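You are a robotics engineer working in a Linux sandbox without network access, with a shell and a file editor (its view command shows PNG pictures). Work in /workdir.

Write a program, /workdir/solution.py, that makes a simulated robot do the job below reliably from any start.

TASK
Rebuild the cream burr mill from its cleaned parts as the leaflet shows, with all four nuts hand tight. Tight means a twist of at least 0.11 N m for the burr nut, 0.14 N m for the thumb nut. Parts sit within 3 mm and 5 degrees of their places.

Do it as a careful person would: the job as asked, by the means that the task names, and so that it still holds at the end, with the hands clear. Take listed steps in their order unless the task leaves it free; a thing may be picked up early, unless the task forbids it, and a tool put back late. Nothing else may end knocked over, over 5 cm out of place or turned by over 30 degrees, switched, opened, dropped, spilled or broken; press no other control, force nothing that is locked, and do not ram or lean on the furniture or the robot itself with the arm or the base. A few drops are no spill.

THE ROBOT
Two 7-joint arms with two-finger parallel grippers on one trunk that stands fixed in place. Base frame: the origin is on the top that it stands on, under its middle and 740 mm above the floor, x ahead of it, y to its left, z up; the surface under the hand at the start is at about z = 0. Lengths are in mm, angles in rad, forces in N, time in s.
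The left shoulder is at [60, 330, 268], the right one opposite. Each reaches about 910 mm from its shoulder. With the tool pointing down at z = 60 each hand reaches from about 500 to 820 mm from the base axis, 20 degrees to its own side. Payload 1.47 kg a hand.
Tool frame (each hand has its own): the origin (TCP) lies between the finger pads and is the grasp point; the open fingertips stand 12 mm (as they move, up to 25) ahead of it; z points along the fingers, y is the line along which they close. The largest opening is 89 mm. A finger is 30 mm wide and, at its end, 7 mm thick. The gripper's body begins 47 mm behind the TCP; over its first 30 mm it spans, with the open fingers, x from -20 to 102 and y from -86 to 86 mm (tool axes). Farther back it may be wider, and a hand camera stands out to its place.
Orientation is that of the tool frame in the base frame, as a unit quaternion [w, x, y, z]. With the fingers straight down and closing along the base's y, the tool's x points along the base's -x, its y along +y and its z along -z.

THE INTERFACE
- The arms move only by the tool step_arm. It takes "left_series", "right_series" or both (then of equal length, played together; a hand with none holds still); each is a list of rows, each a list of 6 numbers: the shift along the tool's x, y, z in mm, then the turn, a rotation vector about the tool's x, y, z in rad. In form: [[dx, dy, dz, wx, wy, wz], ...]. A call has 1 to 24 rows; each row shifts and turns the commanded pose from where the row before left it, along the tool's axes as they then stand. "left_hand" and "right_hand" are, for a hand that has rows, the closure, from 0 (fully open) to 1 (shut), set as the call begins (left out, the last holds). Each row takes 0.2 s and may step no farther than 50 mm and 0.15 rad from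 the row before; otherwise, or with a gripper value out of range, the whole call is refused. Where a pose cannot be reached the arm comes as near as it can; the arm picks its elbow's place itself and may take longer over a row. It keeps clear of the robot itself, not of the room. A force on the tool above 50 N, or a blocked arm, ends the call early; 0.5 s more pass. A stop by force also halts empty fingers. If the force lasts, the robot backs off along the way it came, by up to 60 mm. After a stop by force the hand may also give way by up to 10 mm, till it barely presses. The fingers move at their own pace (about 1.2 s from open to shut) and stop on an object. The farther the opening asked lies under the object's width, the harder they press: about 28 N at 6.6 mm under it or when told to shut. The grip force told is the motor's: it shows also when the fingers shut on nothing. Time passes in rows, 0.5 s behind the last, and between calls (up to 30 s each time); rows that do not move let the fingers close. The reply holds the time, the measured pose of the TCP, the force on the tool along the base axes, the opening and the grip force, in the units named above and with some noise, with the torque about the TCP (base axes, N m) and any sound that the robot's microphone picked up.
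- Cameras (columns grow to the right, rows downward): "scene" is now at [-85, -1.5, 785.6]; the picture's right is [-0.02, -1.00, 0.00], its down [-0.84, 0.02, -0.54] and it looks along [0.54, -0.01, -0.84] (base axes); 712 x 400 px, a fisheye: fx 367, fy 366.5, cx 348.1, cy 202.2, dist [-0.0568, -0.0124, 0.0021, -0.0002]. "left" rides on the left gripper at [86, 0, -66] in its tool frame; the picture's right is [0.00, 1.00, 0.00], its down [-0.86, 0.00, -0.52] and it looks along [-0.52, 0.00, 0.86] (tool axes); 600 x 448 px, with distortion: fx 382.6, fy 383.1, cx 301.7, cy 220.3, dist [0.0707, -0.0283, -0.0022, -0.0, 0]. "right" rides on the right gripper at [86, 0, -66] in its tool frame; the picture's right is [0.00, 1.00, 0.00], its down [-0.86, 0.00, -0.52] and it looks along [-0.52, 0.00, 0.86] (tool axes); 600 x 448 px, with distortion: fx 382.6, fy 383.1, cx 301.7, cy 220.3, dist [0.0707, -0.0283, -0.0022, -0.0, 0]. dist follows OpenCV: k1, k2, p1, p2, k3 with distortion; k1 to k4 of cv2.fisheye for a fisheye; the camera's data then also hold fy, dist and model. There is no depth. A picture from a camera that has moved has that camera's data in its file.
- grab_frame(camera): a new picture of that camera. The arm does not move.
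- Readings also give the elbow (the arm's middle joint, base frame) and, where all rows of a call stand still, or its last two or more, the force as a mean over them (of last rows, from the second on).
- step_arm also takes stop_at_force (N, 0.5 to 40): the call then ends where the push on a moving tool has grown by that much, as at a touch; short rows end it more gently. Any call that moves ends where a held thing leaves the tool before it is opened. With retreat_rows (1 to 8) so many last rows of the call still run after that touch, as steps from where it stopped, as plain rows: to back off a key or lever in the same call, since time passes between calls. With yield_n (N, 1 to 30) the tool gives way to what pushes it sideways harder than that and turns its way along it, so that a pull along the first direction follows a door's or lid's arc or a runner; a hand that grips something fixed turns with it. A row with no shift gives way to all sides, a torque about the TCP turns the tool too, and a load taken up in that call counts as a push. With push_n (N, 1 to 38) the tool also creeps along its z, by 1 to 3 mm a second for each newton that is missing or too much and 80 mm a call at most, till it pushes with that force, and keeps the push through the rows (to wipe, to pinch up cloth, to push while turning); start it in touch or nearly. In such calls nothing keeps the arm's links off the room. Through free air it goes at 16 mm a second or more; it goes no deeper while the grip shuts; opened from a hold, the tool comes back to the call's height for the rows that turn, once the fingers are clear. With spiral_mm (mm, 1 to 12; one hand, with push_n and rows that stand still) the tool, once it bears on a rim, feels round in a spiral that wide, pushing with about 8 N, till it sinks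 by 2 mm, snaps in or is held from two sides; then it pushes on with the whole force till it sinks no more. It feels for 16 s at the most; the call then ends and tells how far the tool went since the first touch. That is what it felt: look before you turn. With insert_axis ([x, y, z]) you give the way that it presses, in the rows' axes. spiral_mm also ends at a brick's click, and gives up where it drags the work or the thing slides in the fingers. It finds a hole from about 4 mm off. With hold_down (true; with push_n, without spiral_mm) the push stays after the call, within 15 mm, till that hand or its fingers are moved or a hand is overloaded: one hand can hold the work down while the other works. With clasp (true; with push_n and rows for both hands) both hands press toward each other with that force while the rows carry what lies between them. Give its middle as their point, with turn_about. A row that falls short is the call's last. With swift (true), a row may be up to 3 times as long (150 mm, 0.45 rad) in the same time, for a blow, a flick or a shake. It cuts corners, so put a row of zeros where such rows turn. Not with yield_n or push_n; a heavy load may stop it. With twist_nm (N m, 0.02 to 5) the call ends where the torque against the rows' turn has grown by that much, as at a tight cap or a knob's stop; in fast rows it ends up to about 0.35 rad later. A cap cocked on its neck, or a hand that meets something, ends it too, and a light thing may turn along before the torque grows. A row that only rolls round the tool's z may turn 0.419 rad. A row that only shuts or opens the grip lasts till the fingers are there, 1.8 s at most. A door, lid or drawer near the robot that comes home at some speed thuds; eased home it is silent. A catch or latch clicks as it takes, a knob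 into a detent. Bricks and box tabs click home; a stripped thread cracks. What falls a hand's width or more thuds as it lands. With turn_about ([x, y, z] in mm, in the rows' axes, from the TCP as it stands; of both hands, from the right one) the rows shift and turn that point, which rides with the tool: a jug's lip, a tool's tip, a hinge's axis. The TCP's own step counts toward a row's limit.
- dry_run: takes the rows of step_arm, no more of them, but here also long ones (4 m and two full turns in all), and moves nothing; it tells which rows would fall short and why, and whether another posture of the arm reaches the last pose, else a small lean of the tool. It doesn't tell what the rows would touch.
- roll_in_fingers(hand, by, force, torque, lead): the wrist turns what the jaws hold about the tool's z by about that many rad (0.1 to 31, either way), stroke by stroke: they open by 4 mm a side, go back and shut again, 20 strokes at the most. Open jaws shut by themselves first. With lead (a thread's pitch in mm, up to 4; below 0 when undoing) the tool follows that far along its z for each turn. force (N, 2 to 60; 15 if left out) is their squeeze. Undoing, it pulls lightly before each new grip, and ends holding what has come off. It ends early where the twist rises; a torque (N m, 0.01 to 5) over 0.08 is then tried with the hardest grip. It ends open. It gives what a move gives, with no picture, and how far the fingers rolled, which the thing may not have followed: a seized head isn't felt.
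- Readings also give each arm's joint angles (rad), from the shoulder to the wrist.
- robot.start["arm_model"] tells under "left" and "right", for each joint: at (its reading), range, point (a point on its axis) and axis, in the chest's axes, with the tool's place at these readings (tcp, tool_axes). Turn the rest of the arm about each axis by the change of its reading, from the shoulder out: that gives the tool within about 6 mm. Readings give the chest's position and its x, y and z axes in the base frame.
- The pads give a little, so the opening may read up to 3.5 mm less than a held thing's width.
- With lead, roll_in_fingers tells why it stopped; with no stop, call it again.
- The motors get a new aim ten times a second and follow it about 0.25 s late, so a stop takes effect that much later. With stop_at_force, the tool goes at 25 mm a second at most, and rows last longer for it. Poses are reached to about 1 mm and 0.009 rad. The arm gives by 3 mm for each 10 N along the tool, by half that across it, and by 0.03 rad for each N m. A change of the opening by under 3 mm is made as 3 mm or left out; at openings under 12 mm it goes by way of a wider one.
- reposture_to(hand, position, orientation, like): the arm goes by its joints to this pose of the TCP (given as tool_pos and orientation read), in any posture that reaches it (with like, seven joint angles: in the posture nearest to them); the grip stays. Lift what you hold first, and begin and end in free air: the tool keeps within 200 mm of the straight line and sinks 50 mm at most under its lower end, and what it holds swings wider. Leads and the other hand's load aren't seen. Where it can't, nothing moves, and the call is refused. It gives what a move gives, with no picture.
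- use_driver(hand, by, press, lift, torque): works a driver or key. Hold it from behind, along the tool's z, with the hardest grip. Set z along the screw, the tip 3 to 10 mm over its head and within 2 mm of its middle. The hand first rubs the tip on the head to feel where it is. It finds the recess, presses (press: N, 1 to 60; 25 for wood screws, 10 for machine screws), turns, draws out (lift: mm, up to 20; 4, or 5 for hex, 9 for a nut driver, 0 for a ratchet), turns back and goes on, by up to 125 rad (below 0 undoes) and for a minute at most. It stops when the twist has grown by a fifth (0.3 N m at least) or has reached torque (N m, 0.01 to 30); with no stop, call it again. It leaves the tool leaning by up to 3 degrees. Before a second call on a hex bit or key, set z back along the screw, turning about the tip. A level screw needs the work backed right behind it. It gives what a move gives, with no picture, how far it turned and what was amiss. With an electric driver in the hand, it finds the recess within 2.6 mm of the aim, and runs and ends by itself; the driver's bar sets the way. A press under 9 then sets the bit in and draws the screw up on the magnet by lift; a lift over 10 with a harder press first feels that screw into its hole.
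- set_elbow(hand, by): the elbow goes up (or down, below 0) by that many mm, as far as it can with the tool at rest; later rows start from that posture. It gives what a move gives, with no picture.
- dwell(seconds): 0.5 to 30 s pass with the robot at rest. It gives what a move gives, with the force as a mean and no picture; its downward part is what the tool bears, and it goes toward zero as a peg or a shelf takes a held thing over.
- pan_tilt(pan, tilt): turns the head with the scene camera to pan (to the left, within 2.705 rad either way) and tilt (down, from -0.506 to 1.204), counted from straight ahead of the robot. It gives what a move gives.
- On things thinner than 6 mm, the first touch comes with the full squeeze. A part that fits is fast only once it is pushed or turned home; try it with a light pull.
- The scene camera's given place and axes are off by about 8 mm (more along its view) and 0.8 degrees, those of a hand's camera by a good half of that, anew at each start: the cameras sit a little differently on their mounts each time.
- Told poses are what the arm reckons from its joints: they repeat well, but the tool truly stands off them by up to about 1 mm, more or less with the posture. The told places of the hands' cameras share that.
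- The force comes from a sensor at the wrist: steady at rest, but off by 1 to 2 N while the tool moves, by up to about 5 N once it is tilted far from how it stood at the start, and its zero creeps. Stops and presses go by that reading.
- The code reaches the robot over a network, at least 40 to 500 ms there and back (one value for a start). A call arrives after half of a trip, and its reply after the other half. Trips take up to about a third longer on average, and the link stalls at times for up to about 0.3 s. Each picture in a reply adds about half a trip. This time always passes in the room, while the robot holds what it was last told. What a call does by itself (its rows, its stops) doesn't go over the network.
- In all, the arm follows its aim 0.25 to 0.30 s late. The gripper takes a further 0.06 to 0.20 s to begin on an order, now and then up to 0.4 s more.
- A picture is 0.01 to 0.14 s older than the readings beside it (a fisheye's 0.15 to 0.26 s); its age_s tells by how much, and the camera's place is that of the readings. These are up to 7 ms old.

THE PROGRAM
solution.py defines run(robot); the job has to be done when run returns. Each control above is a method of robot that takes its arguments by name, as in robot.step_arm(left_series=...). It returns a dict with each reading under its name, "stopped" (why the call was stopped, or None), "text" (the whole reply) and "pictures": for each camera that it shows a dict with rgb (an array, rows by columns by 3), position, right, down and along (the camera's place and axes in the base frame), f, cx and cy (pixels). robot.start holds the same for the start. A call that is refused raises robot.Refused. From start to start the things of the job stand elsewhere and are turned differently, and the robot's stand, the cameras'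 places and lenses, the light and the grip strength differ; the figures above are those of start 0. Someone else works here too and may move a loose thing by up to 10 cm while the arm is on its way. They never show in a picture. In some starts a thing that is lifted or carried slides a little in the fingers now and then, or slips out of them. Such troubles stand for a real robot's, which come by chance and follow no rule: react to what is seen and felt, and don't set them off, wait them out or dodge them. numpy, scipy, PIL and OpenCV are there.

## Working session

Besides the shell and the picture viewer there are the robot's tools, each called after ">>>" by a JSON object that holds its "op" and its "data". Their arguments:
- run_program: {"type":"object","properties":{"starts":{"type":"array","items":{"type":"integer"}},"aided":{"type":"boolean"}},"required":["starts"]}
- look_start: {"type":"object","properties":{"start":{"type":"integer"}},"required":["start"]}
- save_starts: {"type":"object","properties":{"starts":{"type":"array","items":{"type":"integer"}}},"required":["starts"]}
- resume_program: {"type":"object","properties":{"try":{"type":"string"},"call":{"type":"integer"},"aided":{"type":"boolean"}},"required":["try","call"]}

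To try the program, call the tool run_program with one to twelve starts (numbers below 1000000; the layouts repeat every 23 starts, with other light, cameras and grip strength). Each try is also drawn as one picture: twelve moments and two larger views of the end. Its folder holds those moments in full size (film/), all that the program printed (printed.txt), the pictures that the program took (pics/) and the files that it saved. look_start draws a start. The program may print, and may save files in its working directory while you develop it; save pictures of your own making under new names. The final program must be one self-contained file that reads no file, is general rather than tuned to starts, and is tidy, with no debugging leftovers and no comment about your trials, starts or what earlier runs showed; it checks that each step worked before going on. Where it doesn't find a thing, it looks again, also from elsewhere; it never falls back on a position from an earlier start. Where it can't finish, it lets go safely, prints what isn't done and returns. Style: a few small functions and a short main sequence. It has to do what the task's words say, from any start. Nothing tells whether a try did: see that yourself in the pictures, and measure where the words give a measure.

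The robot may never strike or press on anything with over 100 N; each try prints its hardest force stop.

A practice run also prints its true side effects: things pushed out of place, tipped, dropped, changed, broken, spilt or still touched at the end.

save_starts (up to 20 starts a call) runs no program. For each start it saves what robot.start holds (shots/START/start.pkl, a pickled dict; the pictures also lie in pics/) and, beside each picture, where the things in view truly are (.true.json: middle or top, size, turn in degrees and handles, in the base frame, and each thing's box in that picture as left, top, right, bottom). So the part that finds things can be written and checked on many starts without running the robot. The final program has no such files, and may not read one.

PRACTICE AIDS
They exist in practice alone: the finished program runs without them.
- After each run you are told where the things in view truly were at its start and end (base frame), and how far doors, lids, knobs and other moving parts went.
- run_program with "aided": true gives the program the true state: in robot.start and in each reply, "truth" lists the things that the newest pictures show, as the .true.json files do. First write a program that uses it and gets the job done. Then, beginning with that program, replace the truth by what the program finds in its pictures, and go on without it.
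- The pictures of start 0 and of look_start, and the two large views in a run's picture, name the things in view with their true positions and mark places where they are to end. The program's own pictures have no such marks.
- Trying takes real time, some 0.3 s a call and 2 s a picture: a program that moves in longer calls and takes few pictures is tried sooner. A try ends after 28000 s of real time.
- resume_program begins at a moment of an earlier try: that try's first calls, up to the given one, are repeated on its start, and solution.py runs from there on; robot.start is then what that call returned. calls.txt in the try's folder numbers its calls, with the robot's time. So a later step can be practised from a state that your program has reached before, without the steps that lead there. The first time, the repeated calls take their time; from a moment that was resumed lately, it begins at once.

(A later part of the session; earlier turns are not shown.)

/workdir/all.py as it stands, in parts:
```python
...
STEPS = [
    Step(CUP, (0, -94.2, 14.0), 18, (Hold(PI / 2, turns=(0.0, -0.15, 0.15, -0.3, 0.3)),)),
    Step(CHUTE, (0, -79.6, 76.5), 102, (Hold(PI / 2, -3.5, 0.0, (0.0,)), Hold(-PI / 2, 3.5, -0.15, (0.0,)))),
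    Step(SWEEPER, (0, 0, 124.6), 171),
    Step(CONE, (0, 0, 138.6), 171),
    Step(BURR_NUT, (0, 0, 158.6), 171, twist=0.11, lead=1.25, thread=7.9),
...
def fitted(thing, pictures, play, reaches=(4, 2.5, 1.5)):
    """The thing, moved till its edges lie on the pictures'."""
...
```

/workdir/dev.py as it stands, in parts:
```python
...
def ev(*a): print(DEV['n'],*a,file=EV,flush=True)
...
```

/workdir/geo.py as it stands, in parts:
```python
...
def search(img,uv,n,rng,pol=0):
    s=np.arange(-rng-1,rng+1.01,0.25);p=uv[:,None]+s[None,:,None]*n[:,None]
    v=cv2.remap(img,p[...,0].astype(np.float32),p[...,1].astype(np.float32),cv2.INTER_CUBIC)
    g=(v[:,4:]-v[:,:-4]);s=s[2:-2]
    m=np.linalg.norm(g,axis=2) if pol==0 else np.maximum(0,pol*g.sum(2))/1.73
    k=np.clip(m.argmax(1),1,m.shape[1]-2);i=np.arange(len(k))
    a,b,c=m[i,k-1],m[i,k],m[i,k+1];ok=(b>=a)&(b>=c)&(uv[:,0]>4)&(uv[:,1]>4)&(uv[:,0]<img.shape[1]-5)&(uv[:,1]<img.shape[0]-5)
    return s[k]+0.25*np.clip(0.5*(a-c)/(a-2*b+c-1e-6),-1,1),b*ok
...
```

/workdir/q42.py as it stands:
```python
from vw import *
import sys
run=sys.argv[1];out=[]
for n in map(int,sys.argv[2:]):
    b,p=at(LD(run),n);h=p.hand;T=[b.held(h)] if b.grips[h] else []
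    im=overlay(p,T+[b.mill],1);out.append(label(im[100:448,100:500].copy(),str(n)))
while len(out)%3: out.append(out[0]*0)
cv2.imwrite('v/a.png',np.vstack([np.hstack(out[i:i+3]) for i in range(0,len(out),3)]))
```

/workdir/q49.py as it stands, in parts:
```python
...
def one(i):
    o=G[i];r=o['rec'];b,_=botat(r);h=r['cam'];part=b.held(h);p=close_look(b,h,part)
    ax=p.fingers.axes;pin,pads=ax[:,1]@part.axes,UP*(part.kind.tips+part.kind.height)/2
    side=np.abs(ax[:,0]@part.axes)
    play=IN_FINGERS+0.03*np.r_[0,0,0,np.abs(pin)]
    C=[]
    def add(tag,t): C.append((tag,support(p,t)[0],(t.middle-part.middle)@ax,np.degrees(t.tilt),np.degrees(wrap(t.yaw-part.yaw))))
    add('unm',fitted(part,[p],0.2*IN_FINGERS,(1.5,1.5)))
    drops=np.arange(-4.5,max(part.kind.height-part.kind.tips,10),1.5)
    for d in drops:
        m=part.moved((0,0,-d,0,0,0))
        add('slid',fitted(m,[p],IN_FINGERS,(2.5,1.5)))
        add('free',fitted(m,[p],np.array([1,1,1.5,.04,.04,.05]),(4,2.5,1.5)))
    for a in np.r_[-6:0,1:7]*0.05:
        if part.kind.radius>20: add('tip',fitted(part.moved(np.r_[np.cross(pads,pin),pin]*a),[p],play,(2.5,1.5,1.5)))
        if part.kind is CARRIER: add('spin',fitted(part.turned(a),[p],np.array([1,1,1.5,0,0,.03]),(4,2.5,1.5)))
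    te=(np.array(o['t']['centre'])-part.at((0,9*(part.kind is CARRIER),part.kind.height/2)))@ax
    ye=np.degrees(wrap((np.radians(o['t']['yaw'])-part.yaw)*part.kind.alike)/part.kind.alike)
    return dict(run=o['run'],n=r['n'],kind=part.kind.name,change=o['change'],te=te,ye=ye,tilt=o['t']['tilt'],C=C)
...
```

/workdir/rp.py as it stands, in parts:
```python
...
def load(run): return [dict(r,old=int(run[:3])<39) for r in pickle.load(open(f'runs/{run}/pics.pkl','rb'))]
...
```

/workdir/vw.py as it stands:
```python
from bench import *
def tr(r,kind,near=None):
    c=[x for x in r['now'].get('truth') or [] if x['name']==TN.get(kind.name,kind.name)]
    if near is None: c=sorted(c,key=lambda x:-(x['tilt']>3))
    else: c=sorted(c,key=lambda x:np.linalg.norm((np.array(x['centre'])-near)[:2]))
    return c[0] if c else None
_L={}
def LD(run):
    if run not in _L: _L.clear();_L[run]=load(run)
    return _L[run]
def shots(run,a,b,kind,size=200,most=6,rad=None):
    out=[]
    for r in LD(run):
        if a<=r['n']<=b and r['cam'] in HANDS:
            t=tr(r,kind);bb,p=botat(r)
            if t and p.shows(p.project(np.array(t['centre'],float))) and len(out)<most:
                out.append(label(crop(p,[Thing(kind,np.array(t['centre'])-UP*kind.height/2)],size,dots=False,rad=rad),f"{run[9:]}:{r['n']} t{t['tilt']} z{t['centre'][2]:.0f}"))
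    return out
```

```bash
cd /workdir && python - <<'E'
import re
s=open('q49.py').read()
s=s.replace("        add('free',fitted(m,[p],np.array([1,1,1.5,.04,.04,.05]),(4,2.5,1.5)))\n","""        add('free',fitted(m,[p],np.array([1,1,1.5,.04,.04,.05]),(4,2.5,1.5)))
        add('mid',fitted(m,[p],np.array([.7,.7,1,.02,.02,.03]),(4,2.5,1.5)))
        for x in (-3,3): add('side',fitted(replace(m,place=m.place+x*ax[:,0]),[p],np.array([.7,.7,1,.02,.02,.03]),(4,2.5,1.5)))
""")
open('q49.py','w').write(s)
E
time OMP_NUM_THREADS=1 python q49.py; cat > q51.py <<'E'
import pickle,numpy as np
np.set_printoptions(precision=1,suppress=True,linewidth=200)
R=[r for r in pickle.load(open('/tmp/cands.pkl','rb')) if r['tilt']<30]
def rule(r,tags,lam,neg,ratio=1.35,add=.03):
    u=r['C'][0];c=max((c for c in r['C'] if c[0] in tags),key=lambda c:c[1]-lam*min(np.linalg.norm(c[2]),4)-neg*max(-c[2][2],0)-0.04*(c[0]=='tip'))
    return c if c[1]>max(.22,ratio*u[1]+add) else ('none',u[1],np.zeros(3),0,0)
for tags,lam,neg in ((('slid','tip'),0,0),(('free','tip','spin'),0,0),(('mid','tip','spin'),0,0),(('mid','side','tip','spin'),0,0),(('mid','side','tip','spin'),0.01,0.02),(('mid','side','tip','spin'),0.015,0.04),(('mid','side','slid','tip','spin'),0.015,0.04)):
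    out=[];E=[]
    for r in R:
        c=rule(r,tags,lam,neg);e=c[2]-r['te'];car=r['kind']=='burr carrier'
        if not car:E.append(e)
        if abs(e[2])>2.2 or (not car and abs(e[0])>2.9) or car and abs(c[4]-r['ye'])>3 or c[3]>r['tilt']+3: out.append(f"   {r['run']} {r['n']} {r['kind'][:7]} {c[0]} {c[1]:.2f}/{r['C'][0][1]:.2f} {c[2]} t{c[3]:.0f} y{c[4]:.0f} true {r['te']} t{r['tilt']}"+(f" y{r['ye']:.0f}" if car else ''))
    print(tags,lam,neg,np.std(E,0).round(2).tolist(),len(out));print('\n'.join(out[:12]))
E
python q51.py
```

```text
('slid', 'tip') 0 0 [0.72, 0.55, 0.63] 9
   040_start13 667 bean tu slid 0.42/0.21 [ 0.3  0.5 -3. ] t0 y0 true [0.7 0.  0.4] t0
   040_start20 141 sweeper none 0.38/0.38 [0. 0. 0.] t0 y0 true [ 3.1 -0.2  0.2] t1
   040_start20 722 bean tu slid 0.50/0.30 [ 0.1  0.1 -1.4] t0 y0 true [ 0.7 -0.2  0.8] t0
   042_start14 747 bean tu slid 0.39/0.13 [ 0.2  0.2 22.7] t0 y0 true [ 2.3 -0.  20.2] t1
   042_start14 853 bean tu slid 0.43/0.29 [ 0.5  0.1 -2.4] t0 y0 true [ 1.7 -0.3  0. ] t0
   043_start22 463 burr ca none 0.28/0.28 [0. 0. 0.] t0 y0 true [1.5 1.4 0.8] t0 y-9
   043_start25 120 chute slid 0.44/0.08 [-0.1 -0.1  3.2] t0 y0 true [ 2.   0.4 -1.2] t0
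   043_start35 738 stopper tip 0.31/0.18 [-1.9  0.1  1.1] t3 y0 true [-2.8 -0.6  5.7] t2
   043_start8 1153 stopper none 0.24/0.24 [0. 0. 0.] t0 y0 true [ 0.1 -0.   4.3] t2
('free', 'tip', 'spin') 0 0 [0.69, 0.55, 0.62] 9
   040_start13 667 bean tu free 0.47/0.21 [ 0.6  0.5 -2.7] t1 y-0 true [0.7 0.  0.4] t0
   040_start20 141 sweeper none 0.38/0.38 [0. 0. 0.] t0 y0 true [ 3.1 -0.2  0.2] t1
   040_start20 722 bean tu free 0.55/0.30 [ 0.8  0.1 -2.7] t1 y-0 true [ 0.7 -0.2  0.8] t0
   042_start3 1229 bean tu free 0.52/0.36 [ 0.6  0.1 -3. ] t0 y0 true [ 0.6 -0.2 -0.1] t0
   042_start6 821 bean tu free 0.44/0.08 [0.6 0.1 3.3] t0 y0 true [ 1.2 -0.1  6.4] t1
   042_start7 702 bean tu free 0.47/0.29 [ 0.7 -0.2 -2.4] t1 y0 true [2.3 0.2 0.1] t0
   043_start22 463 burr ca none 0.28/0.28 [0. 0. 0.] t0 y0 true [1.5 1.4 0.8] t0 y-9
   043_start35 738 stopper free 0.31/0.18 [-1.3  0.5  1.5] t2 y0 true [-2.8 -0.6  5.7] t2
   043_start9 1345 bean tu free 0.52/0.35 [ 1.2  0.2 -3.2] t0 y0 true [1.7 0.3 0.1] t0
('mid', 'tip', 'spin') 0 0 [0.71, 0.55, 0.58] 7
   040_start13 667 bean tu mid 0.45/0.21 [ 0.2  0.5 -2.9] t1 y0 true [0.7 0.  0.4] t0
   040_start20 141 sweeper none 0.38/0.38 [0. 0. 0.] t0 y0 true [ 3.1 -0.2  0.2] t1
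   040_start20 722 bean tu mid 0.53/0.30 [ 0.5  0.1 -2.1] t0 y-0 true [ 0.7 -0.2  0.8] t0
   042_start3 1229 bean tu mid 0.51/0.36 [ 0.6  0.1 -3. ] t0 y0 true [ 0.6 -0.2 -0.1] t0
   042_start7 702 bean tu mid 0.47/0.29 [ 0.9 -0.  -2.7] t1 y0 true [2.3 0.2 0.1] t0
   043_start22 463 burr ca none 0.28/0.28 [0. 0. 0.] t0 y0 true [1.5 1.4 0.8] t0 y-9
   043_start9 1345 bean tu mid 0.52/0.35 [ 1.4  0.2 -3.7] t0 y-0 true [1.7 0.3 0.1] t0
('mid', 'side', 'tip', 'spin') 0 0 [0.7, 0.55, 0.6] 9
   040_start13 667 bean tu mid 0.45/0.21 [ 0.2  0.5 -2.9] t1 y0 true [0.7 0.  0.4] t0
   040_start20 141 sweeper none 0.38/0.38 [0. 0. 0.] t0 y0 true [ 3.1 -0.2  0.2] t1
   040_start20 722 bean tu mid 0.53/0.30 [ 0.5  0.1 -2.1] t0 y-0 true [ 0.7 -0.2  0.8] t0
   042_start3 1229 bean tu mid 0.51/0.36 [ 0.6  0.1 -3. ] t0 y0 true [ 0.6 -0.2 -0.1] t0
   042_start4 217 cone bu side 0.57/0.40 [-3.3 -0.1  2.2] t0 y0 true [0.9 0.7 0.9] t0
   042_start7 702 bean tu mid 0.47/0.29 [ 0.9 -0.  -2.7] t1 y0 true [2.3 0.2 0.1] t0
   043_start22 463 burr ca none 0.28/0.28 [0. 0. 0.] t0 y0 true [1.5 1.4 0.8] t0 y-9
   043_start9 263 chute side 0.74/0.19 [ 2.5 -0.1 -2. ] t0 y0 true [1.6 0.  0.4] t1
   043_start9 1345 bean tu mid 0.52/0.35 [ 1.4  0.2 -3.7] t0 y-0 true [1.7 0.3 0.1] t0
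('mid', 'side', 'tip', 'spin') 0.01 0.02 [0.68, 0.55, 0.54] 6
   040_start13 667 bean tu mid 0.43/0.21 [ 0.3  0.5 -2. ] t1 y-0 true [0.7 0.  0.4] t0
   040_start20 141 sweeper none 0.38/0.38 [0. 0. 0.] t0 y0 true [ 3.1 -0.2  0.2] t1
   040_start20 722 bean tu mid 0.53/0.30 [ 0.5  0.1 -2.1] t0 y-0 true [ 0.7 -0.2  0.8] t0
   042_start6 821 bean tu mid 0.43/0.08 [0.6 0.1 3.3] t0 y0 true [ 1.2 -0.1  6.4] t1
   043_start22 463 burr ca none 0.28/0.28 [0. 0. 0.] t0 y0 true [1.5 1.4 0.8] t0 y-9
   043_start9 263 chute side 0.74/0.19 [ 2.5 -0.1 -2. ] t0 y0 true [1.6 0.  0.4] t1
('mid', 'side', 'tip', 'spin') 0.015 0.04 [0.69, 0.55, 0.52] 4
   040_start20 141 sweeper none 0.38/0.38 [0. 0. 0.] t0 y0 true [ 3.1 -0.2  0.2] t1
   042_start6 821 bean tu mid 0.43/0.08 [0.6 0.1 3.3] t0 y0 true [ 1.2 -0.1  6.4] t1
   043_start22 463 burr ca none 0.28/0.28 [0. 0. 0.] t0 y0 true [1.5 1.4 0.8] t0 y-9
   043_start9 263 chute side 0.74/0.19 [ 2.5 -0.1 -2. ] t0 y0 true [1.6 0.  0.4] t1
('mid', 'side', 'slid', 'tip', 'spin') 0.015 0.04 [0.69, 0.55, 0.52] 4
   040_start20 141 sweeper none 0.38/0.38 [0. 0. 0.] t0 y0 true [ 3.1 -0.2  0.2] t1
   042_start6 821 bean tu mid 0.43/0.08 [0.6 0.1 3.3] t0 y0 true [ 1.2 -0.1  6.4] t1
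   043_start22 463 burr ca none 0.28/0.28 [0. 0. 0.] t0 y0 true [1.5 1.4 0.8] t0 y-9
   043_start9 263 chute side 0.74/0.19 [ 2.5 -0.1 -2. ] t0 y0 true [1.6 0.  0.4] t1
real	1m24.246s
user	2m42.929s
sys	0m1.220s
```

```bash
cd /workdir && cat > q52.py <<'E'
import pickle,numpy as np
R=[r for r in pickle.load(open('/tmp/cands.pkl','rb')) if r['kind']=='burr carrier']
print([(round(max(c[1] for c in r['C'] if c[0]=='spin' and abs(c[4])>3.5),2),round(max(c[1] for c in r['C'] if c[0] in('mid','side')),2),round(r['C'][0][1],2),round(r['ye'])) for r in R].__repr__().replace('np.float64','').replace('np.float32',''))
E
python q52.py; cat > q53.py <<'E'
import re,glob,numpy as np
S=[]
for f in sorted(glob.glob('runs/04[0123]_*/ev.txt')):
    for l in open(f):
        m=re.search(r"^(\d+) +mill \[[^]]*\] e\(([^)]*)\) y(\S+) (?:TILT\d+ )?(\S+)/(\S+) ",l)
        if m: e=np.array(m[2].split(','),float);S.append((float(m[4]),float(m[5]),np.hypot(*e[:2]),abs(float(m[3])),f[5:-7],m[1]))
good=[s for s in S if s[2]<4.5 and s[3]<2];bad=[s for s in S if s not in good]
print(len(good),np.percentile([s[0] for s in good],[0,.5,1,2,5,10,50]));print(sorted(good)[:14]);print(len(bad),[(s[0],s[1],round(s[2]),s[3],s[4],s[5]) for s in sorted(bad)[::-1][:25]].__repr__().replace('np.float64',''))
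E
python q53.py | sed 's/np.float64//g'; python q42.py 043_start25 120 123 157
```

```text
[((0.32), (0.38), (0.29), 0), ((0.16), (0.27), (0.26), 0), ((0.28), (0.36), (0.26), -1), ((0.34), (0.43), (0.4), 1), ((0.22), (0.33), (0.3), 0), ((0.2), (0.31), (0.29), 0), ((0.32), (0.38), (0.34), 0), ((0.27), (0.38), (0.37), 0), ((0.21), (0.31), (0.28), 0), ((0.27), (0.32), (0.29), 1), ((0.33), (0.41), (0.37), -1), ((0.31), (0.36), (0.34), 0), ((0.32), (0.36), (0.35), 0), ((0.27), (0.39), (0.37), 0), ((0.2), (0.29), (0.28), -1), ((0.32), (0.41), (0.39), -1), ((0.23), (0.34), (0.28), 0), ((0.29), (0.35), (0.34), -1), ((0.32), (0.38), (0.31), -1), ((0.36), (0.33), (0.28), -9), ((0.28), (0.35), (0.29), -1), ((0.24), (0.34), (0.31), 0), ((0.24), (0.36), (0.36), 0), ((0.27), (0.39), (0.37), 0), ((0.35), (0.42), (0.41), 0), ((0.15), (0.34), (0.08), -3), ((0.33), (0.36), (0.3), 0), ((0.25), (0.29), (0.28), 0), ((0.28), (0.35), (0.32), 0), ((0.32), (0.37), (0.36), 0), ((0.23), (0.35), (0.27), 0)]
956 [0.2    0.28   0.3255 0.36   0.41   0.45   0.57  ]
[(0.2, 0.21, (1.8601075237738276), 0.2, '042_start3', '96'), (0.24, 0.27, (2.202271554554524), 0.4, '043_start25', '93'), (0.25, 0.27, (0.9899494936611665), 0.0, '040_start13', '82'), (0.26, 0.35, (1.2649110640673518), 0.1, '040_start20', '659'), (0.28, 0.23, (2.1633307652783937), 0.4, '042_start4', '95'), (0.28, 0.34, (1.2), 0.1, '040_start20', '666'), (0.29, 0.71, (0.7071067811865475), 0.1, '040_start13', '201'), (0.32, 0.24, (3.2893768406797057), 0.0, '043_start9', '236'), (0.32, 0.36, (1.6278820596099706), 0.1, '042_start10', '566'), (0.32, 0.62, (1.6124515496597098), 0.1, '043_start9', '409'), (0.33, 0.25, (3.132091952673165), 0.6, '043_start9', '268'), (0.33, 0.43, (2.5298221281347035), 0.3, '043_start9', '512'), (0.33, 0.62, (1.6155494421403511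), 0.0, '043_start9', '406'), (0.34, 0.22, (0.223606797749979), 0.1, '040_start16', '86')]
34 [(0.59, 0.39, 5, 0.0, '042_start7', '744'), (0.56, 0.41, 5, 0.2, '040_start17', '674'), (0.56, 0.39, 6, 0.3, '040_start17', '714'), (0.54, 0.44, 5, 0.2, '040_start17', '646'), (0.52, 0.44, 5, 0.2, '040_start17', '677'), (0.52, 0.4, 6, 0.2, '040_start17', '716'), (0.5, 0.44, 5, 0.1, '040_start17', '648'), (0.45, 0.41, 5, 0.1, '042_start7', '746'), (0.25, 0.37, 10, 7.7, '043_start9', '1049'), (0.24, 0.38, 13, 8.6, '043_start9', '1136'), (0.22, 0.38, 12, 8.4, '043_start9', '1126'), (0.22, 0.37, 12, 8.6, '043_start9', '1070'), (0.22, 0.33, 10, 6.9, '043_start9', '1114'), (0.22, 0.33, 10, 7.3, '043_start9', '985'), (0.22, 0.32, 10, 7.0, '043_start9', '1116'), (0.22, 0.32, 10, 6.5, '043_start9', '1184'), (0.22, 0.31, 9, 6.3, '043_start9', '996'), (0.21, 0.38, 12, 8.5, '043_start9', '1138'), (0.21, 0.35, 11, 7.0, '043_start9', '1208'), (0.21, 0.33, 10, 7.0, '043_start9', '1206'), (0.2, 0.35, 12, 8.4, '043_start9', '1197'), (0.2, 0.31, 10, 8.0, '043_start9', '1046'), (0.2, 0.3, 10, 7.2, '043_start9', '987'), (0.19, 0.39, 13, 8.6, '043_start9', '1128'), (0.19, 0.37, 12, 8.5, '043_start9', '1060')]
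```

View /workdir/v/a.png

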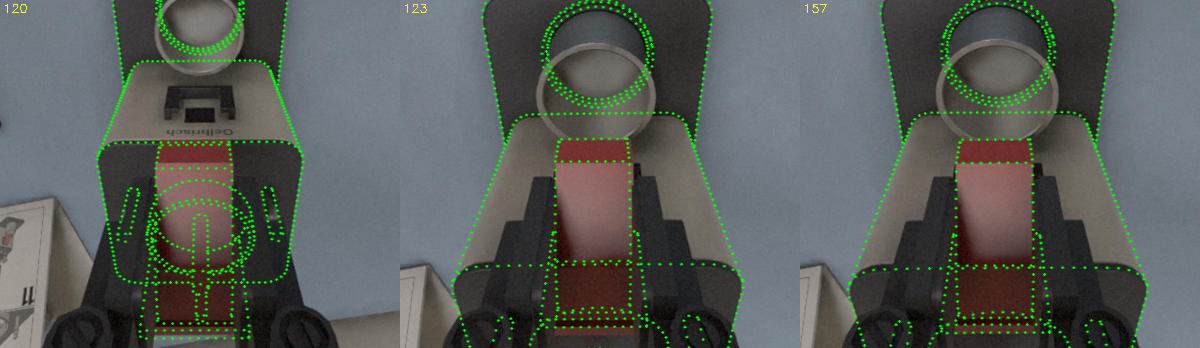

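```bash
cd /workdir && cat src/i_find.py src/a_head.py; sed -n 1,183p src/d_pic.py
```

```text
# ---------------------------------------------------------------- finding things

def bareness(pictures, grid, room):
    """For grid points: 1 where the table shows, down to -1 where it never does, 0 where nothing is known."""
    seen, bare = np.zeros((2, *grid.shape[:2]))
    for picture in pictures:
        uv = picture.project(grid)
        shown = picture.shows(uv) & (room.inside_edge(grid) > 10)
        if shown.sum() > 500:
            tints = picture.sample(uv, tint(picture.soft))
            seen += shown
            bare += shown * (tints[..., 0] > table_tint(tints[shown])[0] - 0.13)
    return np.minimum(4 * bare / np.maximum(seen, 1) - 1, 1) * (seen > 0)


def find_large(kind, pictures, room, former=None, step=5.0):
    """Finds the mill or the leaflet by the patch of table that it covers, then by its edges."""
    grid = level_grid(room.middle, 800, step)
    bare, foot = bareness(pictures, grid, room), kind.prisms[0].corners
    middle, half = (foot.max(0) + foot.min(0)) / 2 * (1, 1, 0), np.ptp(foot, axis=0)[:2] / 2
    guesses = []
    for yaw in np.arange(60) * PI / 60:
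        outside = (np.abs(level_grid((0, 0), step * int(kind.radius / step + 20), step) @ turn(2, yaw))[..., :2] - half).max(-1)
        fit = cv2.filter2D(bare, -1, np.clip(outside / 5, -1, 1) * (outside < 20), borderType=cv2.BORDER_CONSTANT)
        guesses.append((fit.max(), yaw, grid[np.unravel_index(fit.argmax(), fit.shape)]))
    _, yaw, place = max(guesses, key=lambda guess: guess[0])
    ways = [Thing(kind, place - turn(2, a) @ (middle + (x * half[0], 0, 0)), turn(2, a))
            for a in (yaw, yaw + PI) for x in (0, -0.15, 0.15)]
    if kind is LEAFLET:  # its stand is alike from both sides, but its print faces the work
        ways = [way for way in ways if (room.middle - way.place) @ way.axes[:, 1] < 60]
    pictures = sorted(pictures, key=lambda p: -support(p, ways[0])[1])[:4]
    ways = [fitted(way, pictures, ON_TABLE, reaches=(12, 8, 6, 4, 2.5)) for way in ways + [former] if way]
    return max(ways, key=lambda way: sum(np.prod(support(p, fitted(way, [p], ON_TABLE, reaches=(6, 3)))) for p in pictures))


def hide(pictures, thing):
    for picture in pictures:
        picture.blind |= picture.covered([thing], 8)


def blobs(picture, room):
    """A mask for each patch of sharp edges on the table, with its gaps filled."""
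    blind = picture.blind | picture.mapped(lambda uv: room.inside_edge(picture.onto_level(uv, 0.0)) < 20)
    sharp, clear = picture.sharp() & ~blind, ~grown(blind, 6)
    outlines = cv2.findContours(grown(sharp, 3).astype(np.uint8), cv2.RETR_EXTERNAL, cv2.CHAIN_APPROX_SIMPLE)[0]
    masks = (cv2.fillConvexPoly(np.zeros(sharp.shape, np.uint8), cv2.convexHull(o), 1) > 0 for o in outlines if len(o) > 10)
    return [mask for mask in masks if (mask & sharp & clear).sum() > 30]


def explained(picture, thing, region):
    """The share of the sharp edges in a region that are the thing's own."""
    own = np.zeros(region.shape, bool)
    uv = picture.project(thing.at(thing.edges(picture.camera()[0], 0.4)[0]))
    x, y = np.round(uv[picture.shows(uv)]).astype(int).T
    own[y, x] = True
    region = region & ~picture.blind
    edges = np.linalg.norm(picture.ridges[region], axis=-1) ** 3
    return edges[grown(own, 2)[region]].sum() / (edges.sum() + 5)


def colour_match(picture, thing):
    """How well (0 to 1) the colour where the thing shows is that of its kind."""
    away = np.where(picture.blind, np.inf, distance_to(picture.covered([thing])))
    own, round_it = picture.soft[away == 0], picture.soft[(away > 8) & (away < 20)]
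    if min(len(own), len(round_it)) < 10:
        return 0.0
    own, round_it, usual = own.mean(0), np.median(round_it, 0), np.array(thing.kind.colour)
    colour = np.r_[tint(own) - tint(round_it), np.log((own.mean() + 8) / (round_it.mean() + 8))]
    spread = ((0.08, 0.05, 0.45) + np.abs(usual) * (0.35, 0.25, 0)) * (1.8 if thing.kind.fallen else 1)
    return np.exp(-0.5 * (((colour - usual) / spread) ** 2).sum())


def band_match(picture, part):
    """The tube's ends differ only by the black band at its foot: how much brighter the other one shows."""
    if part.kind is not TUBE:
        return 1.0
    foot, top = (picture.sample(picture.project(part.at(27.5 * CIRCLE + z * UP))[None], picture.soft).mean() for z in (4, 66))
    return np.clip((top + 8) / (foot + 8), 0.6, 1.6)


def best_stance(picture, thing, centres, yaws=None):
    """The thing standing, in any turn or in one of these, at that one of the pixels where the picture bears it out best."""
    yaws = np.arange(24 // thing.kind.alike) * PI / 12 if yaws is None else yaws
    tries = [t for _, t in sorted((best_shift(picture, thing.turned(yaw), centres) for yaw in yaws), key=lambda t: -t[0])[:3]]
    if len(tries) > 1 and np.linalg.norm(thing.place - picture.camera()[0]) < 250:
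        tries = [max((best_shift(picture, t.turned(yaw), around(picture.project(t.middle), 4))
                      for yaw in np.linspace(-0.18, 0.18, 13)), key=lambda t: t[0])[1] for t in tries]
    return max((fitted(t, [picture], ON_TABLE, reaches=(2.5, 1.5)) for t in tries), key=lambda t: support(picture, t)[0])


def likeliest(pictures, part):
    """Of all the ways in which the part may rest near its place, the one that the pictures agree on best."""
    tries = [fitted(best_stance(p, Thing(kind, part.place), around(p.project(part.middle), 45, 1.5)), pictures, ON_TABLE)
             for p in pictures for kind in stances(part.kind.proper)]
    tries += [fitted(thing.turned(PI), pictures, ON_TABLE) for thing in tries if thing.kind.alike == 1]
    clearest = max(tries, key=lambda thing: sum(support(p, thing)[0] for p in pictures))
    regions = [p.covered([clearest], 6) for p in pictures]

    def score(thing):
        views = [fitted(thing, [p], 0.06 * ON_TABLE, (5, 3, 1.5)) for p in pictures]
        return sum(support(p, view)[0] * explained(p, view, region) * band_match(p, view.proper)
                   for p, view, region in zip(pictures, views, regions))

    return max(tries, key=score)


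def matched(picture, kind, blob):
    """The kind standing where it best fits a blob, and how well (0 to 1) it does."""
    pixels = np.argwhere(blob)[:, ::-1]
    thing = Thing(kind, picture.onto_level(pixels.mean(0), kind.height / 2) * (1, 1, 0))
    size = picture.covered([thing]).sum() / len(pixels)
    if not 0.04 < size < 2.5 or size > 0.4 and colour_match(picture, thing) < 0.002:
        return 0.0, thing
    centres = pixels[(pixels.sum(1) % 2 == 0) & (distance_to(~blob)[blob] > min(0.3 * np.sqrt(size * len(pixels)), 12) - 3)]
    thing = best_stance(picture, thing, np.vstack([centres[::len(centres) // 2000 + 1], pixels.mean(0)]))
    edges, shown = support(picture, thing)
    return edges * min(shown / 0.8, 1) * explained(picture, thing, blob) * colour_match(picture, thing), thing


def in_view(picture, thing):
    return picture.shows(picture.project(thing.at(np.vstack([p.corners for p in thing.kind.prisms])))).mean()


def overlap(a, b):
    return apart(a, b) < 0.6 * (a.kind.radius + b.kind.radius)


def find_parts(pictures, room, wanted, known, upset):
    """The best matches for the wanted kinds (a Counter) that do not stand where a known thing does."""
    kinds = [stance for kind in wanted for stance in (stances(kind) if kind in upset else [kind])]
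    sightings = [matched(p, kind, blob) for p in pictures for blob in blobs(p, room) for kind in kinds]
    sightings, rated = [s for s in sightings if s[0] > 0.06], []
    for _, thing in sightings:
        same = [(score, t) for score, t in sightings if t.kind is thing.kind and apart(t, thing) < 10]
        chances = max(len(same), sum(in_view(p, thing) > 0.8 for p in pictures))
        scores, things = zip(*same)
        place = np.average([t.place for t in things], 0, np.square(scores))
        rated.append((sum(scores) / (chances + 0.3), replace(things[np.argmax(scores)], place=place)))
    sites = []
    for score, thing in sorted(rated, key=lambda r: -r[0]):
        if not any(overlap(thing, t) for t in known):
            site = next((site for site in sites if overlap(thing, site["first"])), None)
            if site is None:
                sites.append(site := {"first": thing})
            site.setdefault(thing.kind.proper, (score, thing))
    slots = list(wanted.elements())
    scores = np.array([[site.get(kind, (0,))[0] for kind in slots] for site in sites]).reshape(len(sites), len(slots))
    return [sites[i][slots[j]][1] for i, j in zip(*linear_sum_assignment(-scores)) if scores[i, j] > 0.11]


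"""Rebuilds the burr mill from its parts, in the leaflet's order.

Lengths are in mm, angles in rad, forces in N.  The mill's own frame has its
origin on the table under the shaft, and its front (cup and chute) toward -y.
"""
from collections import Counter
from contextlib import contextmanager, suppress
from copy import copy
from dataclasses import dataclass, field, replace
from functools import cached_property, lru_cache

import cv2
import numpy as np
from scipy.ndimage import map_coordinates
from scipy.optimize import least_squares, linear_sum_assignment
from scipy.spatial import ConvexHull
from scipy.spatial.distance import cdist
from scipy.spatial.transform import Rotation

PI = np.pi
UP = np.array([0.0, 0.0, 1.0])
HANDS = ("left", "right")


class Trouble(Exception):
    """A step did not work; the caller may try it another way."""


class Blocked(Trouble):
    """The arm did not get where it was to go."""


class Misjudged(Trouble):
    """From close by, a part is seen to stand otherwise than was thought."""


class Refusal(Blocked):
    """The robot did not take a call."""


FAILURES = (Trouble, ValueError, IndexError)  # the last two where a picture gives nothing to reckon with


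def wrap(angle):
    return (angle + PI) % (2 * PI) - PI


def unit(v):
    return v / (np.linalg.norm(v, axis=-1, keepdims=True) + 1e-12)


def turn(axis, angle):
    """Rotation matrices about the x (0), y (1) or z (2) axis."""
    i, j = (axis + 1) % 3, (axis + 2) % 3
    m = np.zeros(np.shape(angle) + (3, 3))
    m[..., axis, axis] = 1
    m[..., i, i] = m[..., j, j] = np.cos(angle)
    m[..., j, i] = np.sin(angle)
    m[..., i, j] = -np.sin(angle)
    return m


def apply(m, v):
    return (m @ np.asarray(v, float)[..., None])[..., 0]


def downward(yaw, pitch=0.0):
    """Tool axes with the fingers down and the camera on the side opposite to yaw."""
    return turn(2, yaw) @ turn(1, -pitch) @ np.diag([-1.0, 1.0, -1.0])


# ---------------------------------------------------------------- pictures

def squared_slopes(image):
    """The colours' squared gradient: its size, and its two parts at twice its angle."""
    x, y = (cv2.Sobel(image, -1, *order) / 8 for order in ((1, 0), (0, 1)))
    return np.stack([x * x + y * y, x * x - y * y, 2 * x * y], -1).sum(2)


def meets(eye, rays, balls, rim=8.0):
    """Whether rays from the eye pass through or close by any of the balls."""
    offsets = balls[:, :3] - eye
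    grazing = np.sqrt(np.maximum((offsets ** 2).sum(1) - (balls[:, 3] + rim) ** 2, 1))
    return (rays @ offsets.T > grazing).any(-1)


def recent(method):
    """A property that is remembered for the last few pictures only, to spare memory."""
    return property(lru_cache(maxsize=5)(method))


class Picture:
    """A camera picture with its lens and place; mount corrects the told place (shift, rotation vector)."""

    def __init__(self, data, mount):
        self.data, self.mount, self.rgb = data, mount, data["rgb"]
        self.screens = []  # things that may stand before what is looked for
        u, _, v = np.linalg.svd(np.array([data["right"], data["down"], data["along"]]).T)
        self.told_axes, self.told_place = u @ v, np.array(data["position"], float)

    def camera(self, mount=None):
        mount = self.mount if mount is None else mount
        return (self.told_place + self.told_axes @ mount[:3],
                self.told_axes @ Rotation.from_rotvec(mount[3:]).as_matrix())

    def project(self, points, mount=None):
        """Pixel positions of base-frame points; far outside the picture for those not ahead of the lens."""
        place, axes = self.camera(mount)
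        x, y, z = np.moveaxis((points - place) @ axes, -1, 0)
        k, r = self.data["dist"], np.hypot(x, y) + 1e-9
        angle = np.arctan2(r, z)
        if self.data["model"] == "fisheye":
            scale = angle * np.polyval([k[3], k[2], k[1], k[0], 1], angle ** 2) / r
            x, y = (np.where(angle < 1.2, v * scale, -10.0) for v in (x, y))
        else:
            x, y = (v / np.maximum(z, r / 10) for v in (x, y))
            r2 = np.minimum(x * x + y * y, 1.3)
            scale = np.polyval([k[4], k[1], k[0], 1], r2)
            x, y = (x * scale + 2 * k[2] * x * y + k[3] * (r2 + 2 * x * x),
                    y * scale + 2 * k[3] * x * y + k[2] * (r2 + 2 * y * y))
        return np.stack([x * self.data["f"] + self.data["cx"], y * self.data["fy"] + self.data["cy"]], -1)

    def rays(self, uv):
        """The directions in which a hand camera looks at these pixel positions."""
        lens = np.array([[self.data["f"], 0, self.data["cx"]], [0, self.data["fy"], self.data["cy"]], [0, 0, 1]])
        flat = cv2.undistortPoints(np.reshape(uv, (-1, 1, 2)).astype(float), lens, np.array(self.data["dist"]))
        return unit(np.insert(flat.reshape(np.shape(uv)), 2, 1, -1) @ self.camera()[1].T)

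    def onto_level(self, uv, z):
        place, rays = self.camera()[0], self.rays(uv)
        return place + rays * (z - place[2]) / np.minimum(rays[..., 2:], -1e-3)

    def mapped(self, test):
        """A mask from a test of pixel positions that is made on every fourth of them."""
        rows, columns = self.rgb.shape[:2]
        uv = np.stack(np.meshgrid(np.arange(1.5, columns, 4), np.arange(1.5, rows, 4)), -1)
        return cv2.resize(test(uv).astype(np.float32), (columns, rows)) > 0.1

    def behind(self, balls):
        return self.mapped(lambda uv: meets(self.camera()[0], self.rays(uv), balls))

    @cached_property
    def blind(self):
        """Where something stands in the way."""
        return np.zeros(self.rgb.shape[:2], bool)

    @recent
    def soft(self):
        return cv2.GaussianBlur(self.rgb.astype(np.float32), (0, 0), 0.8)

    @recent
    def slopes(self):
        return squared_slopes(self.soft)

    @recent
    def faint(self):
        """The squared gradient that grain and soft shadows may have."""
        return 9 * np.median(self.slopes[..., 0]) + (0.022 * (self.soft.mean(-1) + 25)) ** 2

    @recent
    def ridges(self):
        """The slopes, scaled to about 1 on a sharp edge and falling off fast beside it."""
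        return self.slopes[..., 1:] / (cv2.dilate(self.slopes[..., 0], np.ones((3, 3))) + self.faint)[..., None]

    def sharp(self):
        """Where there are edges that blurring would weaken, as it does not those of shadows."""
        blurred = squared_slopes(cv2.GaussianBlur(self.soft, (0, 0), 2.5))[..., 0]
        return self.slopes[..., 0] > 0.7 * self.faint + 2 * blurred

    def covered(self, things, rim=0):
        """Where these things show in the picture."""
        mask = np.zeros(self.rgb.shape[:2], np.uint8)
        for thing in things:
            for prism in thing.kind.prisms:
                uv = self.project(thing.at(prism.corners))
                cv2.fillConvexPoly(mask, cv2.convexHull(np.round(uv).astype(np.int32)), 1)
        return grown(mask, rim) if rim else mask > 0

    def shows(self, uv):
        """Whether these pixel positions lie in the picture and not where it is blind."""
        clear = np.pad(~self.blind[3:-3, 3:-3], 3).view(np.uint8)
        flat = np.reshape(uv, (-1, *np.shape(uv)[-2:]) if np.ndim(uv) > 1 else (1, 1, 2)).astype(np.float32)
        return cv2.remap(clear, flat, None, cv2.INTER_NEAREST).reshape(np.shape(uv)[:-1]) > 0

    def sample(self, uv, image=None):
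        """The image at pixel positions given as a 2-D array of them."""
        return cv2.remap(self.soft if image is None else image, uv.astype(np.float32), None, cv2.INTER_LINEAR,
                         borderMode=cv2.BORDER_REPLICATE)


def level_grid(middle, half, step, z=0.0):
    """Points of a square on a level plane; the first index runs along x."""
    ticks = np.arange(-half, half + step / 2, step)
    x, y = np.meshgrid(middle[0] + ticks, middle[1] + ticks, indexing="ij")
    return np.stack([x, y, np.full_like(x, z)], -1)


def opened(mask, size):
    return cv2.morphologyEx(mask.astype(np.uint8), cv2.MORPH_OPEN, np.ones((size, size), np.uint8)) > 0


def distance_to(mask):
    return cv2.distanceTransform((mask == 0).astype(np.uint8), cv2.DIST_L2, 5)


def grown(mask, rim):
    return distance_to(mask) <= rim


def patches(mask):
    """The connected patches of a mask, largest first."""
    count, labels, stats, _ = cv2.connectedComponentsWithStats(mask.astype(np.uint8), connectivity=4)
    return [labels == i for i in 1 + np.argsort(-stats[1:, cv2.CC_STAT_AREA])]


def enclosing_box(points):
    """Middle, turn and half sizes of the smallest rectangle round the points, its long side first."""
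    middle, size, degrees = cv2.minAreaRect(np.ascontiguousarray(points[:, :2], np.float32))
    return np.array(middle), np.radians(degrees) + (PI / 2 if size[0] < size[1] else 0), np.sort(size)[::-1] / 2


def tint(rgb):
    """Blueness and greenness: what is left of a colour without its brightness."""
    red, green, blue = np.moveaxis(np.log(rgb + 8.0), -1, 0)
    return np.stack([blue - red, green - (red + blue) / 2], -1)


def table_tint(tints):
    """The tint of the table, the bluest of the large things in view."""
    return np.median(tints[tints[:, 0] >= np.percentile(tints[:, 0], 60)], 0)


def mostly(pictures, masks, grid):
    """The grid points that lie in the mask in most of the pictures that show them."""
    votes = np.zeros(grid.shape[:2])
    for picture, mask in zip(pictures, masks):
        uv = picture.project(grid)
        votes += picture.shows(uv) * (picture.sample(uv, mask.astype(np.float32)) - 0.5)
    return votes > 0


def find_table(pictures):
    """The table's middle, turn and half sizes, and points of the dark floor that shows round it."""
    top, floor = level_grid((200, 0), 1400, 10), level_grid((0, 0), 1600, 20, -740.0)
    tints, lights = [tint(p.soft) for p in pictures], [p.soft.max(-1) for p in pictures]
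    ahead = [p.project(level_grid((220, 0), 200, 10)) for p in pictures]
    colour = table_tint(np.vstack([p.sample(uv, t)[p.shows(uv)] for p, uv, t in zip(pictures, ahead, tints)]))
    blue = [(np.abs(t - colour) < (0.11, 0.045)).all(-1) & (v > 30) & (v < 235) for t, v in zip(tints, lights)]
    pieces = patches(opened(mostly(pictures, blue, top), 4))
    table = top[np.any([p for p in pieces if p.sum() > 0.15 * pieces[0].sum()], 0)]
    dark = mostly(pictures, [v < 0.25 * np.percentile(v, 90) for v in lights], floor)
    return *enclosing_box(table), floor[opened(dark, 15) & patches(dark)[0]]
```

```bash
cd /workdir && cat > q54.py <<'E'
import re,ast,glob,numpy as np
out={'burr':[],'thumb':[]}
for f in sorted(glob.glob('runs/04[0123]_*/ev.txt')):
    E=open(f).read().split('\n');L={int(l.split()[0]):l for l in open(f[:-6]+'log.txt') if l[0].isdigit()}
    for i,l in enumerate(E):
        if ' STEP ' in l: kind=l.split()[3]
        if 'screwed' in l:
            n,c=int(l.split()[0]),int(l.split()[2]);tot=0;P=[];F=[]
            for k in range(n-c,n+1):
                s=re.search(r"_series': \((\d+), (\[[^]]*\])",L[k]);m=re.search(r"\} \[([^]]*)\] F \[([^]]*)\]",L[k])
                if m: P.append(np.array(m[1].split(),float));F.append(np.array(m[2].split(),float))
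                if s and k>n-c:
                    v=ast.literal_eval(s[2])
                    if v[5]<0: tot-=v[5]
            P=np.array(P);F=np.array(F)
            out[kind].append((round(tot,1),round(float(np.linalg.norm(P[:,:2]-P[0,:2],axis=1).max()),1),round(float(P[0,2]-P[:,2].min()),1),round(float(np.hypot(*F.T[:2]).max()),1),f[5:-7],n))
for k,v in out.items():
    print(k,len(v));print(' least turn',sorted(v)[:8]);print(' most',sorted(v)[-4:]);print(' drift',sorted(v,key=lambda x:-x[1])[:8]);print(' drop',sorted(v,key=lambda x:-x[2])[:5]);print(' force',sorted(v,key=lambda x:-x[3])[:5])
E
python q54.py; grep -h "_hand': 0.6" runs/04[0123]_*/log.txt | grep -o "hand): .*" | cut -c1-70 | sort | uniq -c
```

```text
burr 32
 least turn [(38.0, 1.2, 8.0, 5.5, '042_start7', 278), (38.5, 1.2, 7.9, 4.0, '043_start22', 312), (38.7, 1.4, 8.2, 5.9, '043_start7', 273), (38.7, 1.7, 7.9, 7.4, '043_start25', 312), (38.8, 1.1, 7.8, 6.0, '042_start3', 310), (38.8, 1.1, 7.9, 6.3, '043_start8', 345), (38.8, 1.2, 7.8, 5.5, '042_start10', 266), (38.8, 1.4, 8.3, 5.1, '043_start38', 356)]
 most [(39.2, 0.9, 8.0, 3.0, '040_start16', 298), (39.5, 2.8, 7.8, 7.2, '040_start20', 260), (40.0, 2.2, 7.5, 8.8, '042_start6', 419), (40.0, 2.3, 8.6, 7.1, '042_start22', 295)]
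 drift [(38.8, 2.9, 8.3, 8.0, '042_start9', 520), (38.8, 2.9, 8.0, 8.0, '043_start9', 464), (39.5, 2.8, 7.8, 7.2, '040_start20', 260), (40.0, 2.3, 8.6, 7.1, '042_start22', 295), (39.0, 2.3, 7.8, 7.6, '043_start23', 391), (39.1, 2.2, 7.8, 8.1, '040_start21', 265), (38.8, 2.2, 7.6, 6.5, '042_start15', 333), (40.0, 2.2, 7.5, 8.8, '042_start6', 419)]
 drop [(40.0, 2.3, 8.6, 7.1, '042_start22', 295), (39.0, 1.7, 8.3, 6.6, '040_start13', 256), (39.0, 1.5, 8.3, 6.0, '042_start5', 473), (38.9, 1.1, 8.3, 3.1, '042_start8', 357), (38.8, 2.9, 8.3, 8.0, '042_start9', 520)]
 force [(40.0, 2.2, 7.5, 8.8, '042_start6', 419), (39.1, 2.2, 7.8, 8.1, '040_start21', 265), (38.8, 2.9, 8.3, 8.0, '042_start9', 520), (38.8, 2.9, 8.0, 8.0, '043_start9', 464), (39.0, 2.3, 7.8, 7.6, '043_start23', 391)]
thumb 84
 least turn [(5.0, 8.9, 7.6, 9.9, '043_start7', 497), (17.5, 1.0, 2.7, 2.8, '043_start22', 606), (25.6, 1.1, 2.7, 3.0, '042_start3', 668), (25.8, 1.1, 3.3, 3.6, '042_start4', 625), (26.1, 0.6, 3.1, 2.9, '042_start3', 600), (26.1, 1.5, 2.4, 4.8, '043_start24', 857), (26.1, 1.5, 3.5, 4.9, '042_start4', 557), (26.3, 0.9, 3.6, 3.6, '042_start14', 659)]
 most [(28.0, 0.7, 4.0, 3.8, '043_start3', 670), (28.0, 1.5, 3.4, 5.1, '043_start36', 582), (28.2, 0.9, 4.0, 4.7, '043_start8', 889), (29.0, 2.5, 1.5, 7.3, '040_start19', 473)]
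 drift [(5.0, 8.9, 7.6, 9.9, '043_start7', 497), (26.3, 8.8, 8.7, 6.9, '043_start9', 926), (27.2, 2.7, 2.0, 6.7, '040_start17', 621), (29.0, 2.5, 1.5, 7.3, '040_start19', 473), (27.8, 2.5, 4.6, 7.5, '043_start23', 592), (27.1, 2.2, 3.3, 6.9, '043_start7', 919), (26.4, 1.9, 3.3, 5.4, '040_start20', 623), (26.9, 1.9, 3.7, 3.0, '042_start7', 552)]
 drop [(26.3, 8.8, 8.7, 6.9, '043_start9', 926), (5.0, 8.9, 7.6, 9.9, '043_start7', 497), (27.8, 2.5, 4.6, 7.5, '043_start23', 592), (27.9, 0.9, 4.4, 2.4, '040_start20', 462), (26.8, 1.2, 4.2, 5.4, '040_start1', 796)]
 force [(5.0, 8.9, 7.6, 9.9, '043_start7', 497), (26.9, 1.8, 3.4, 7.7, '042_start6', 695), (26.5, 1.9, 3.1, 7.7, '043_start23', 735), (27.8, 2.5, 4.6, 7.5, '043_start23', 592), (29.0, 2.5, 1.5, 7.3, '040_start19', 473)]
```

```bash
cd /workdir && cat > q55.py <<'E'
import re,glob,numpy as np
from rp import *
out={}
for f in sorted(glob.glob('runs/04[0123]_*/ev.txt')):
    last=None
    for l in open(f):
        if ' STEP ' in l: st=STEPS[int(l.split()[2])];last=None
        m=re.search(r"lower \[([^]]*)\]",l)
        if m: last=np.array(m[1].split(),float),int(l.split()[0])
        if ('screwed' in l or '  seat ' in l) and last:
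            out.setdefault(st.kind.name,[]).append((round(float(last[0][2]-st.rest),1),round(float(np.hypot(*(last[0][:2]-st.seat[:2]))),1),f[5:-7],last[1]));last=None
for k,v in out.items(): print(k,len(v),'med',np.median([x[0] for x in v]),'low',sorted(v)[:2],'high',sorted(v)[-4:],'off',sorted(v,key=lambda x:-x[1])[:2])
E
python q55.py
```

```text
dosing cup 35 med 0.0 low [(-4.1, 1.2, '040_start16', 90), (-3.1, 2.6, '042_start8', 89)] high [(0.6, 0.2, '040_start15', 101), (0.6, 1.4, '040_start21', 87), (0.7, 1.8, '043_start22', 109), (0.9, 0.2, '042_start14', 114)] off [(0.2, 2.6, '042_start22', 109), (-3.1, 2.6, '042_start8', 89)]
chute 33 med -0.5 low [(-1.9, 1.4, '042_start7', 137), (-1.8, 0.9, '043_start9', 274)] high [(0.0, 0.2, '043_start35', 125), (0.4, 1.4, '042_start10', 124), (0.7, 1.2, '040_start20', 119), (2.2, 1.9, '042_start6', 171)] off [(-0.6, 2.0, '043_start25', 161), (-0.4, 1.9, '042_start3', 134)]
sweeper wheel 33 med 0.3 low [(-0.7, 1.2, '040_start17', 156), (-0.5, 1.0, '043_start23', 213)] high [(0.6, 0.1, '043_start8', 201), (0.6, 0.3, '042_start22', 177), (0.6, 0.5, '043_start36', 145), (0.8, 0.4, '042_start8', 149)] off [(0.5, 2.0, '040_start20', 147), (-0.7, 1.2, '040_start17', 156)]
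cone burr 32 med 0.3 low [(-1.5, 0.7, '043_start7', 195), (-1.3, 0.9, '042_start4', 225)] high [(0.6, 0.1, '042_start22', 212), (0.7, 0.2, '042_start15', 231), (2.0, 0.2, '042_start7', 204), (2.1, 0.4, '040_start21', 183)] off [(0.5, 2.2, '040_start20', 179), (-1.2, 2.2, '042_start10', 188)]
burr nut 32 med 0.3 low [(-0.7, 0.6, '043_start35', 213), (-0.7, 0.8, '043_start36', 208)] high [(0.6, 0.8, '043_start9', 411), (0.6, 0.9, '042_start22', 242), (0.7, 0.5, '043_start8', 292), (0.7, 0.8, '040_start17', 218)] off [(0.1, 1.7, '040_start20', 207), (0.3, 1.4, '040_start13', 203)]
spacer 93 med 0.3 low [(-3.7, 1.7, '040_start18', 448), (-2.9, 0.9, '043_start23', 482)] high [(1.2, 0.5, '042_start4', 403), (1.5, 3.7, '043_start9', 612), (6.5, 1.1, '043_start3', 395), (7.3, 2.4, '040_start20', 292)] off [(1.5, 3.7, '043_start9', 612), (-2.7, 3.2, '043_start7', 306)]
burr carrier 31 med 0.3 low [(-3.3, 1.5, '043_start36', 445), (-2.1, 0.8, '043_start38', 477)] high [(0.7, 0.1, '043_start3', 457), (0.7, 0.1, '043_start39', 448), (0.7, 0.6, '042_start4', 429), (7.1, 5.8, '043_start22', 483)] off [(7.1, 5.8, '043_start22', 483), (-3.3, 1.5, '043_start36', 445)]
thumb nut 84 med 0.3 low [(-5.4, 4.9, '043_start7', 485), (-3.9, 0.5, '042_start14', 564)] high [(0.8, 1.5, '043_start23', 697), (0.9, 1.2, '040_start20', 424), (0.9, 1.7, '043_start9', 868), (1.4, 0.5, '043_start22', 563)] off [(-5.4, 4.9, '043_start7', 485), (-1.4, 4.1, '040_start20', 496)]
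ring burr 27 med -0.6 low [(-1.2, 1.4, '043_start24', 960), (-1.0, 1.2, '043_start35', 639)] high [(0.4, 0.6, '043_start3', 717), (1.3, 0.8, '042_start3', 712), (3.1, 1.3, '040_start20', 675), (5.4, 1.9, '042_start7', 678)] off [(-0.9, 2.6, '042_start10', 665), (-0.4, 2.5, '040_start17', 654)]
bean tube 27 med 5.1 low [(-0.1, 2.2, '042_start15', 723), (0.0, 0.6, '043_start8', 1030)] high [(8.0, 1.3, '042_start7', 710), (8.6, 0.3, '040_start20', 730), (9.1, 1.7, '040_start18', 786), (10.7, 1.6, '043_start25', 744)] off [(-0.1, 2.2, '042_start15', 723), (5.8, 2.1, '040_start17', 683)]
stopper 24 med 3.6500000000000004 low [(-0.2, 1.1, '043_start24', 1044), (0.1, 0.4, '040_start1', 974)] high [(5.2, 1.1, '043_start38', 804), (5.5, 1.0, '043_start39', 777), (5.7, 3.7, '043_start8', 1163), (6.1, 1.1, '040_start20', 789)] off [(5.7, 3.7, '043_start8', 1163), (4.3, 3.1, '043_start25', 784)]
```

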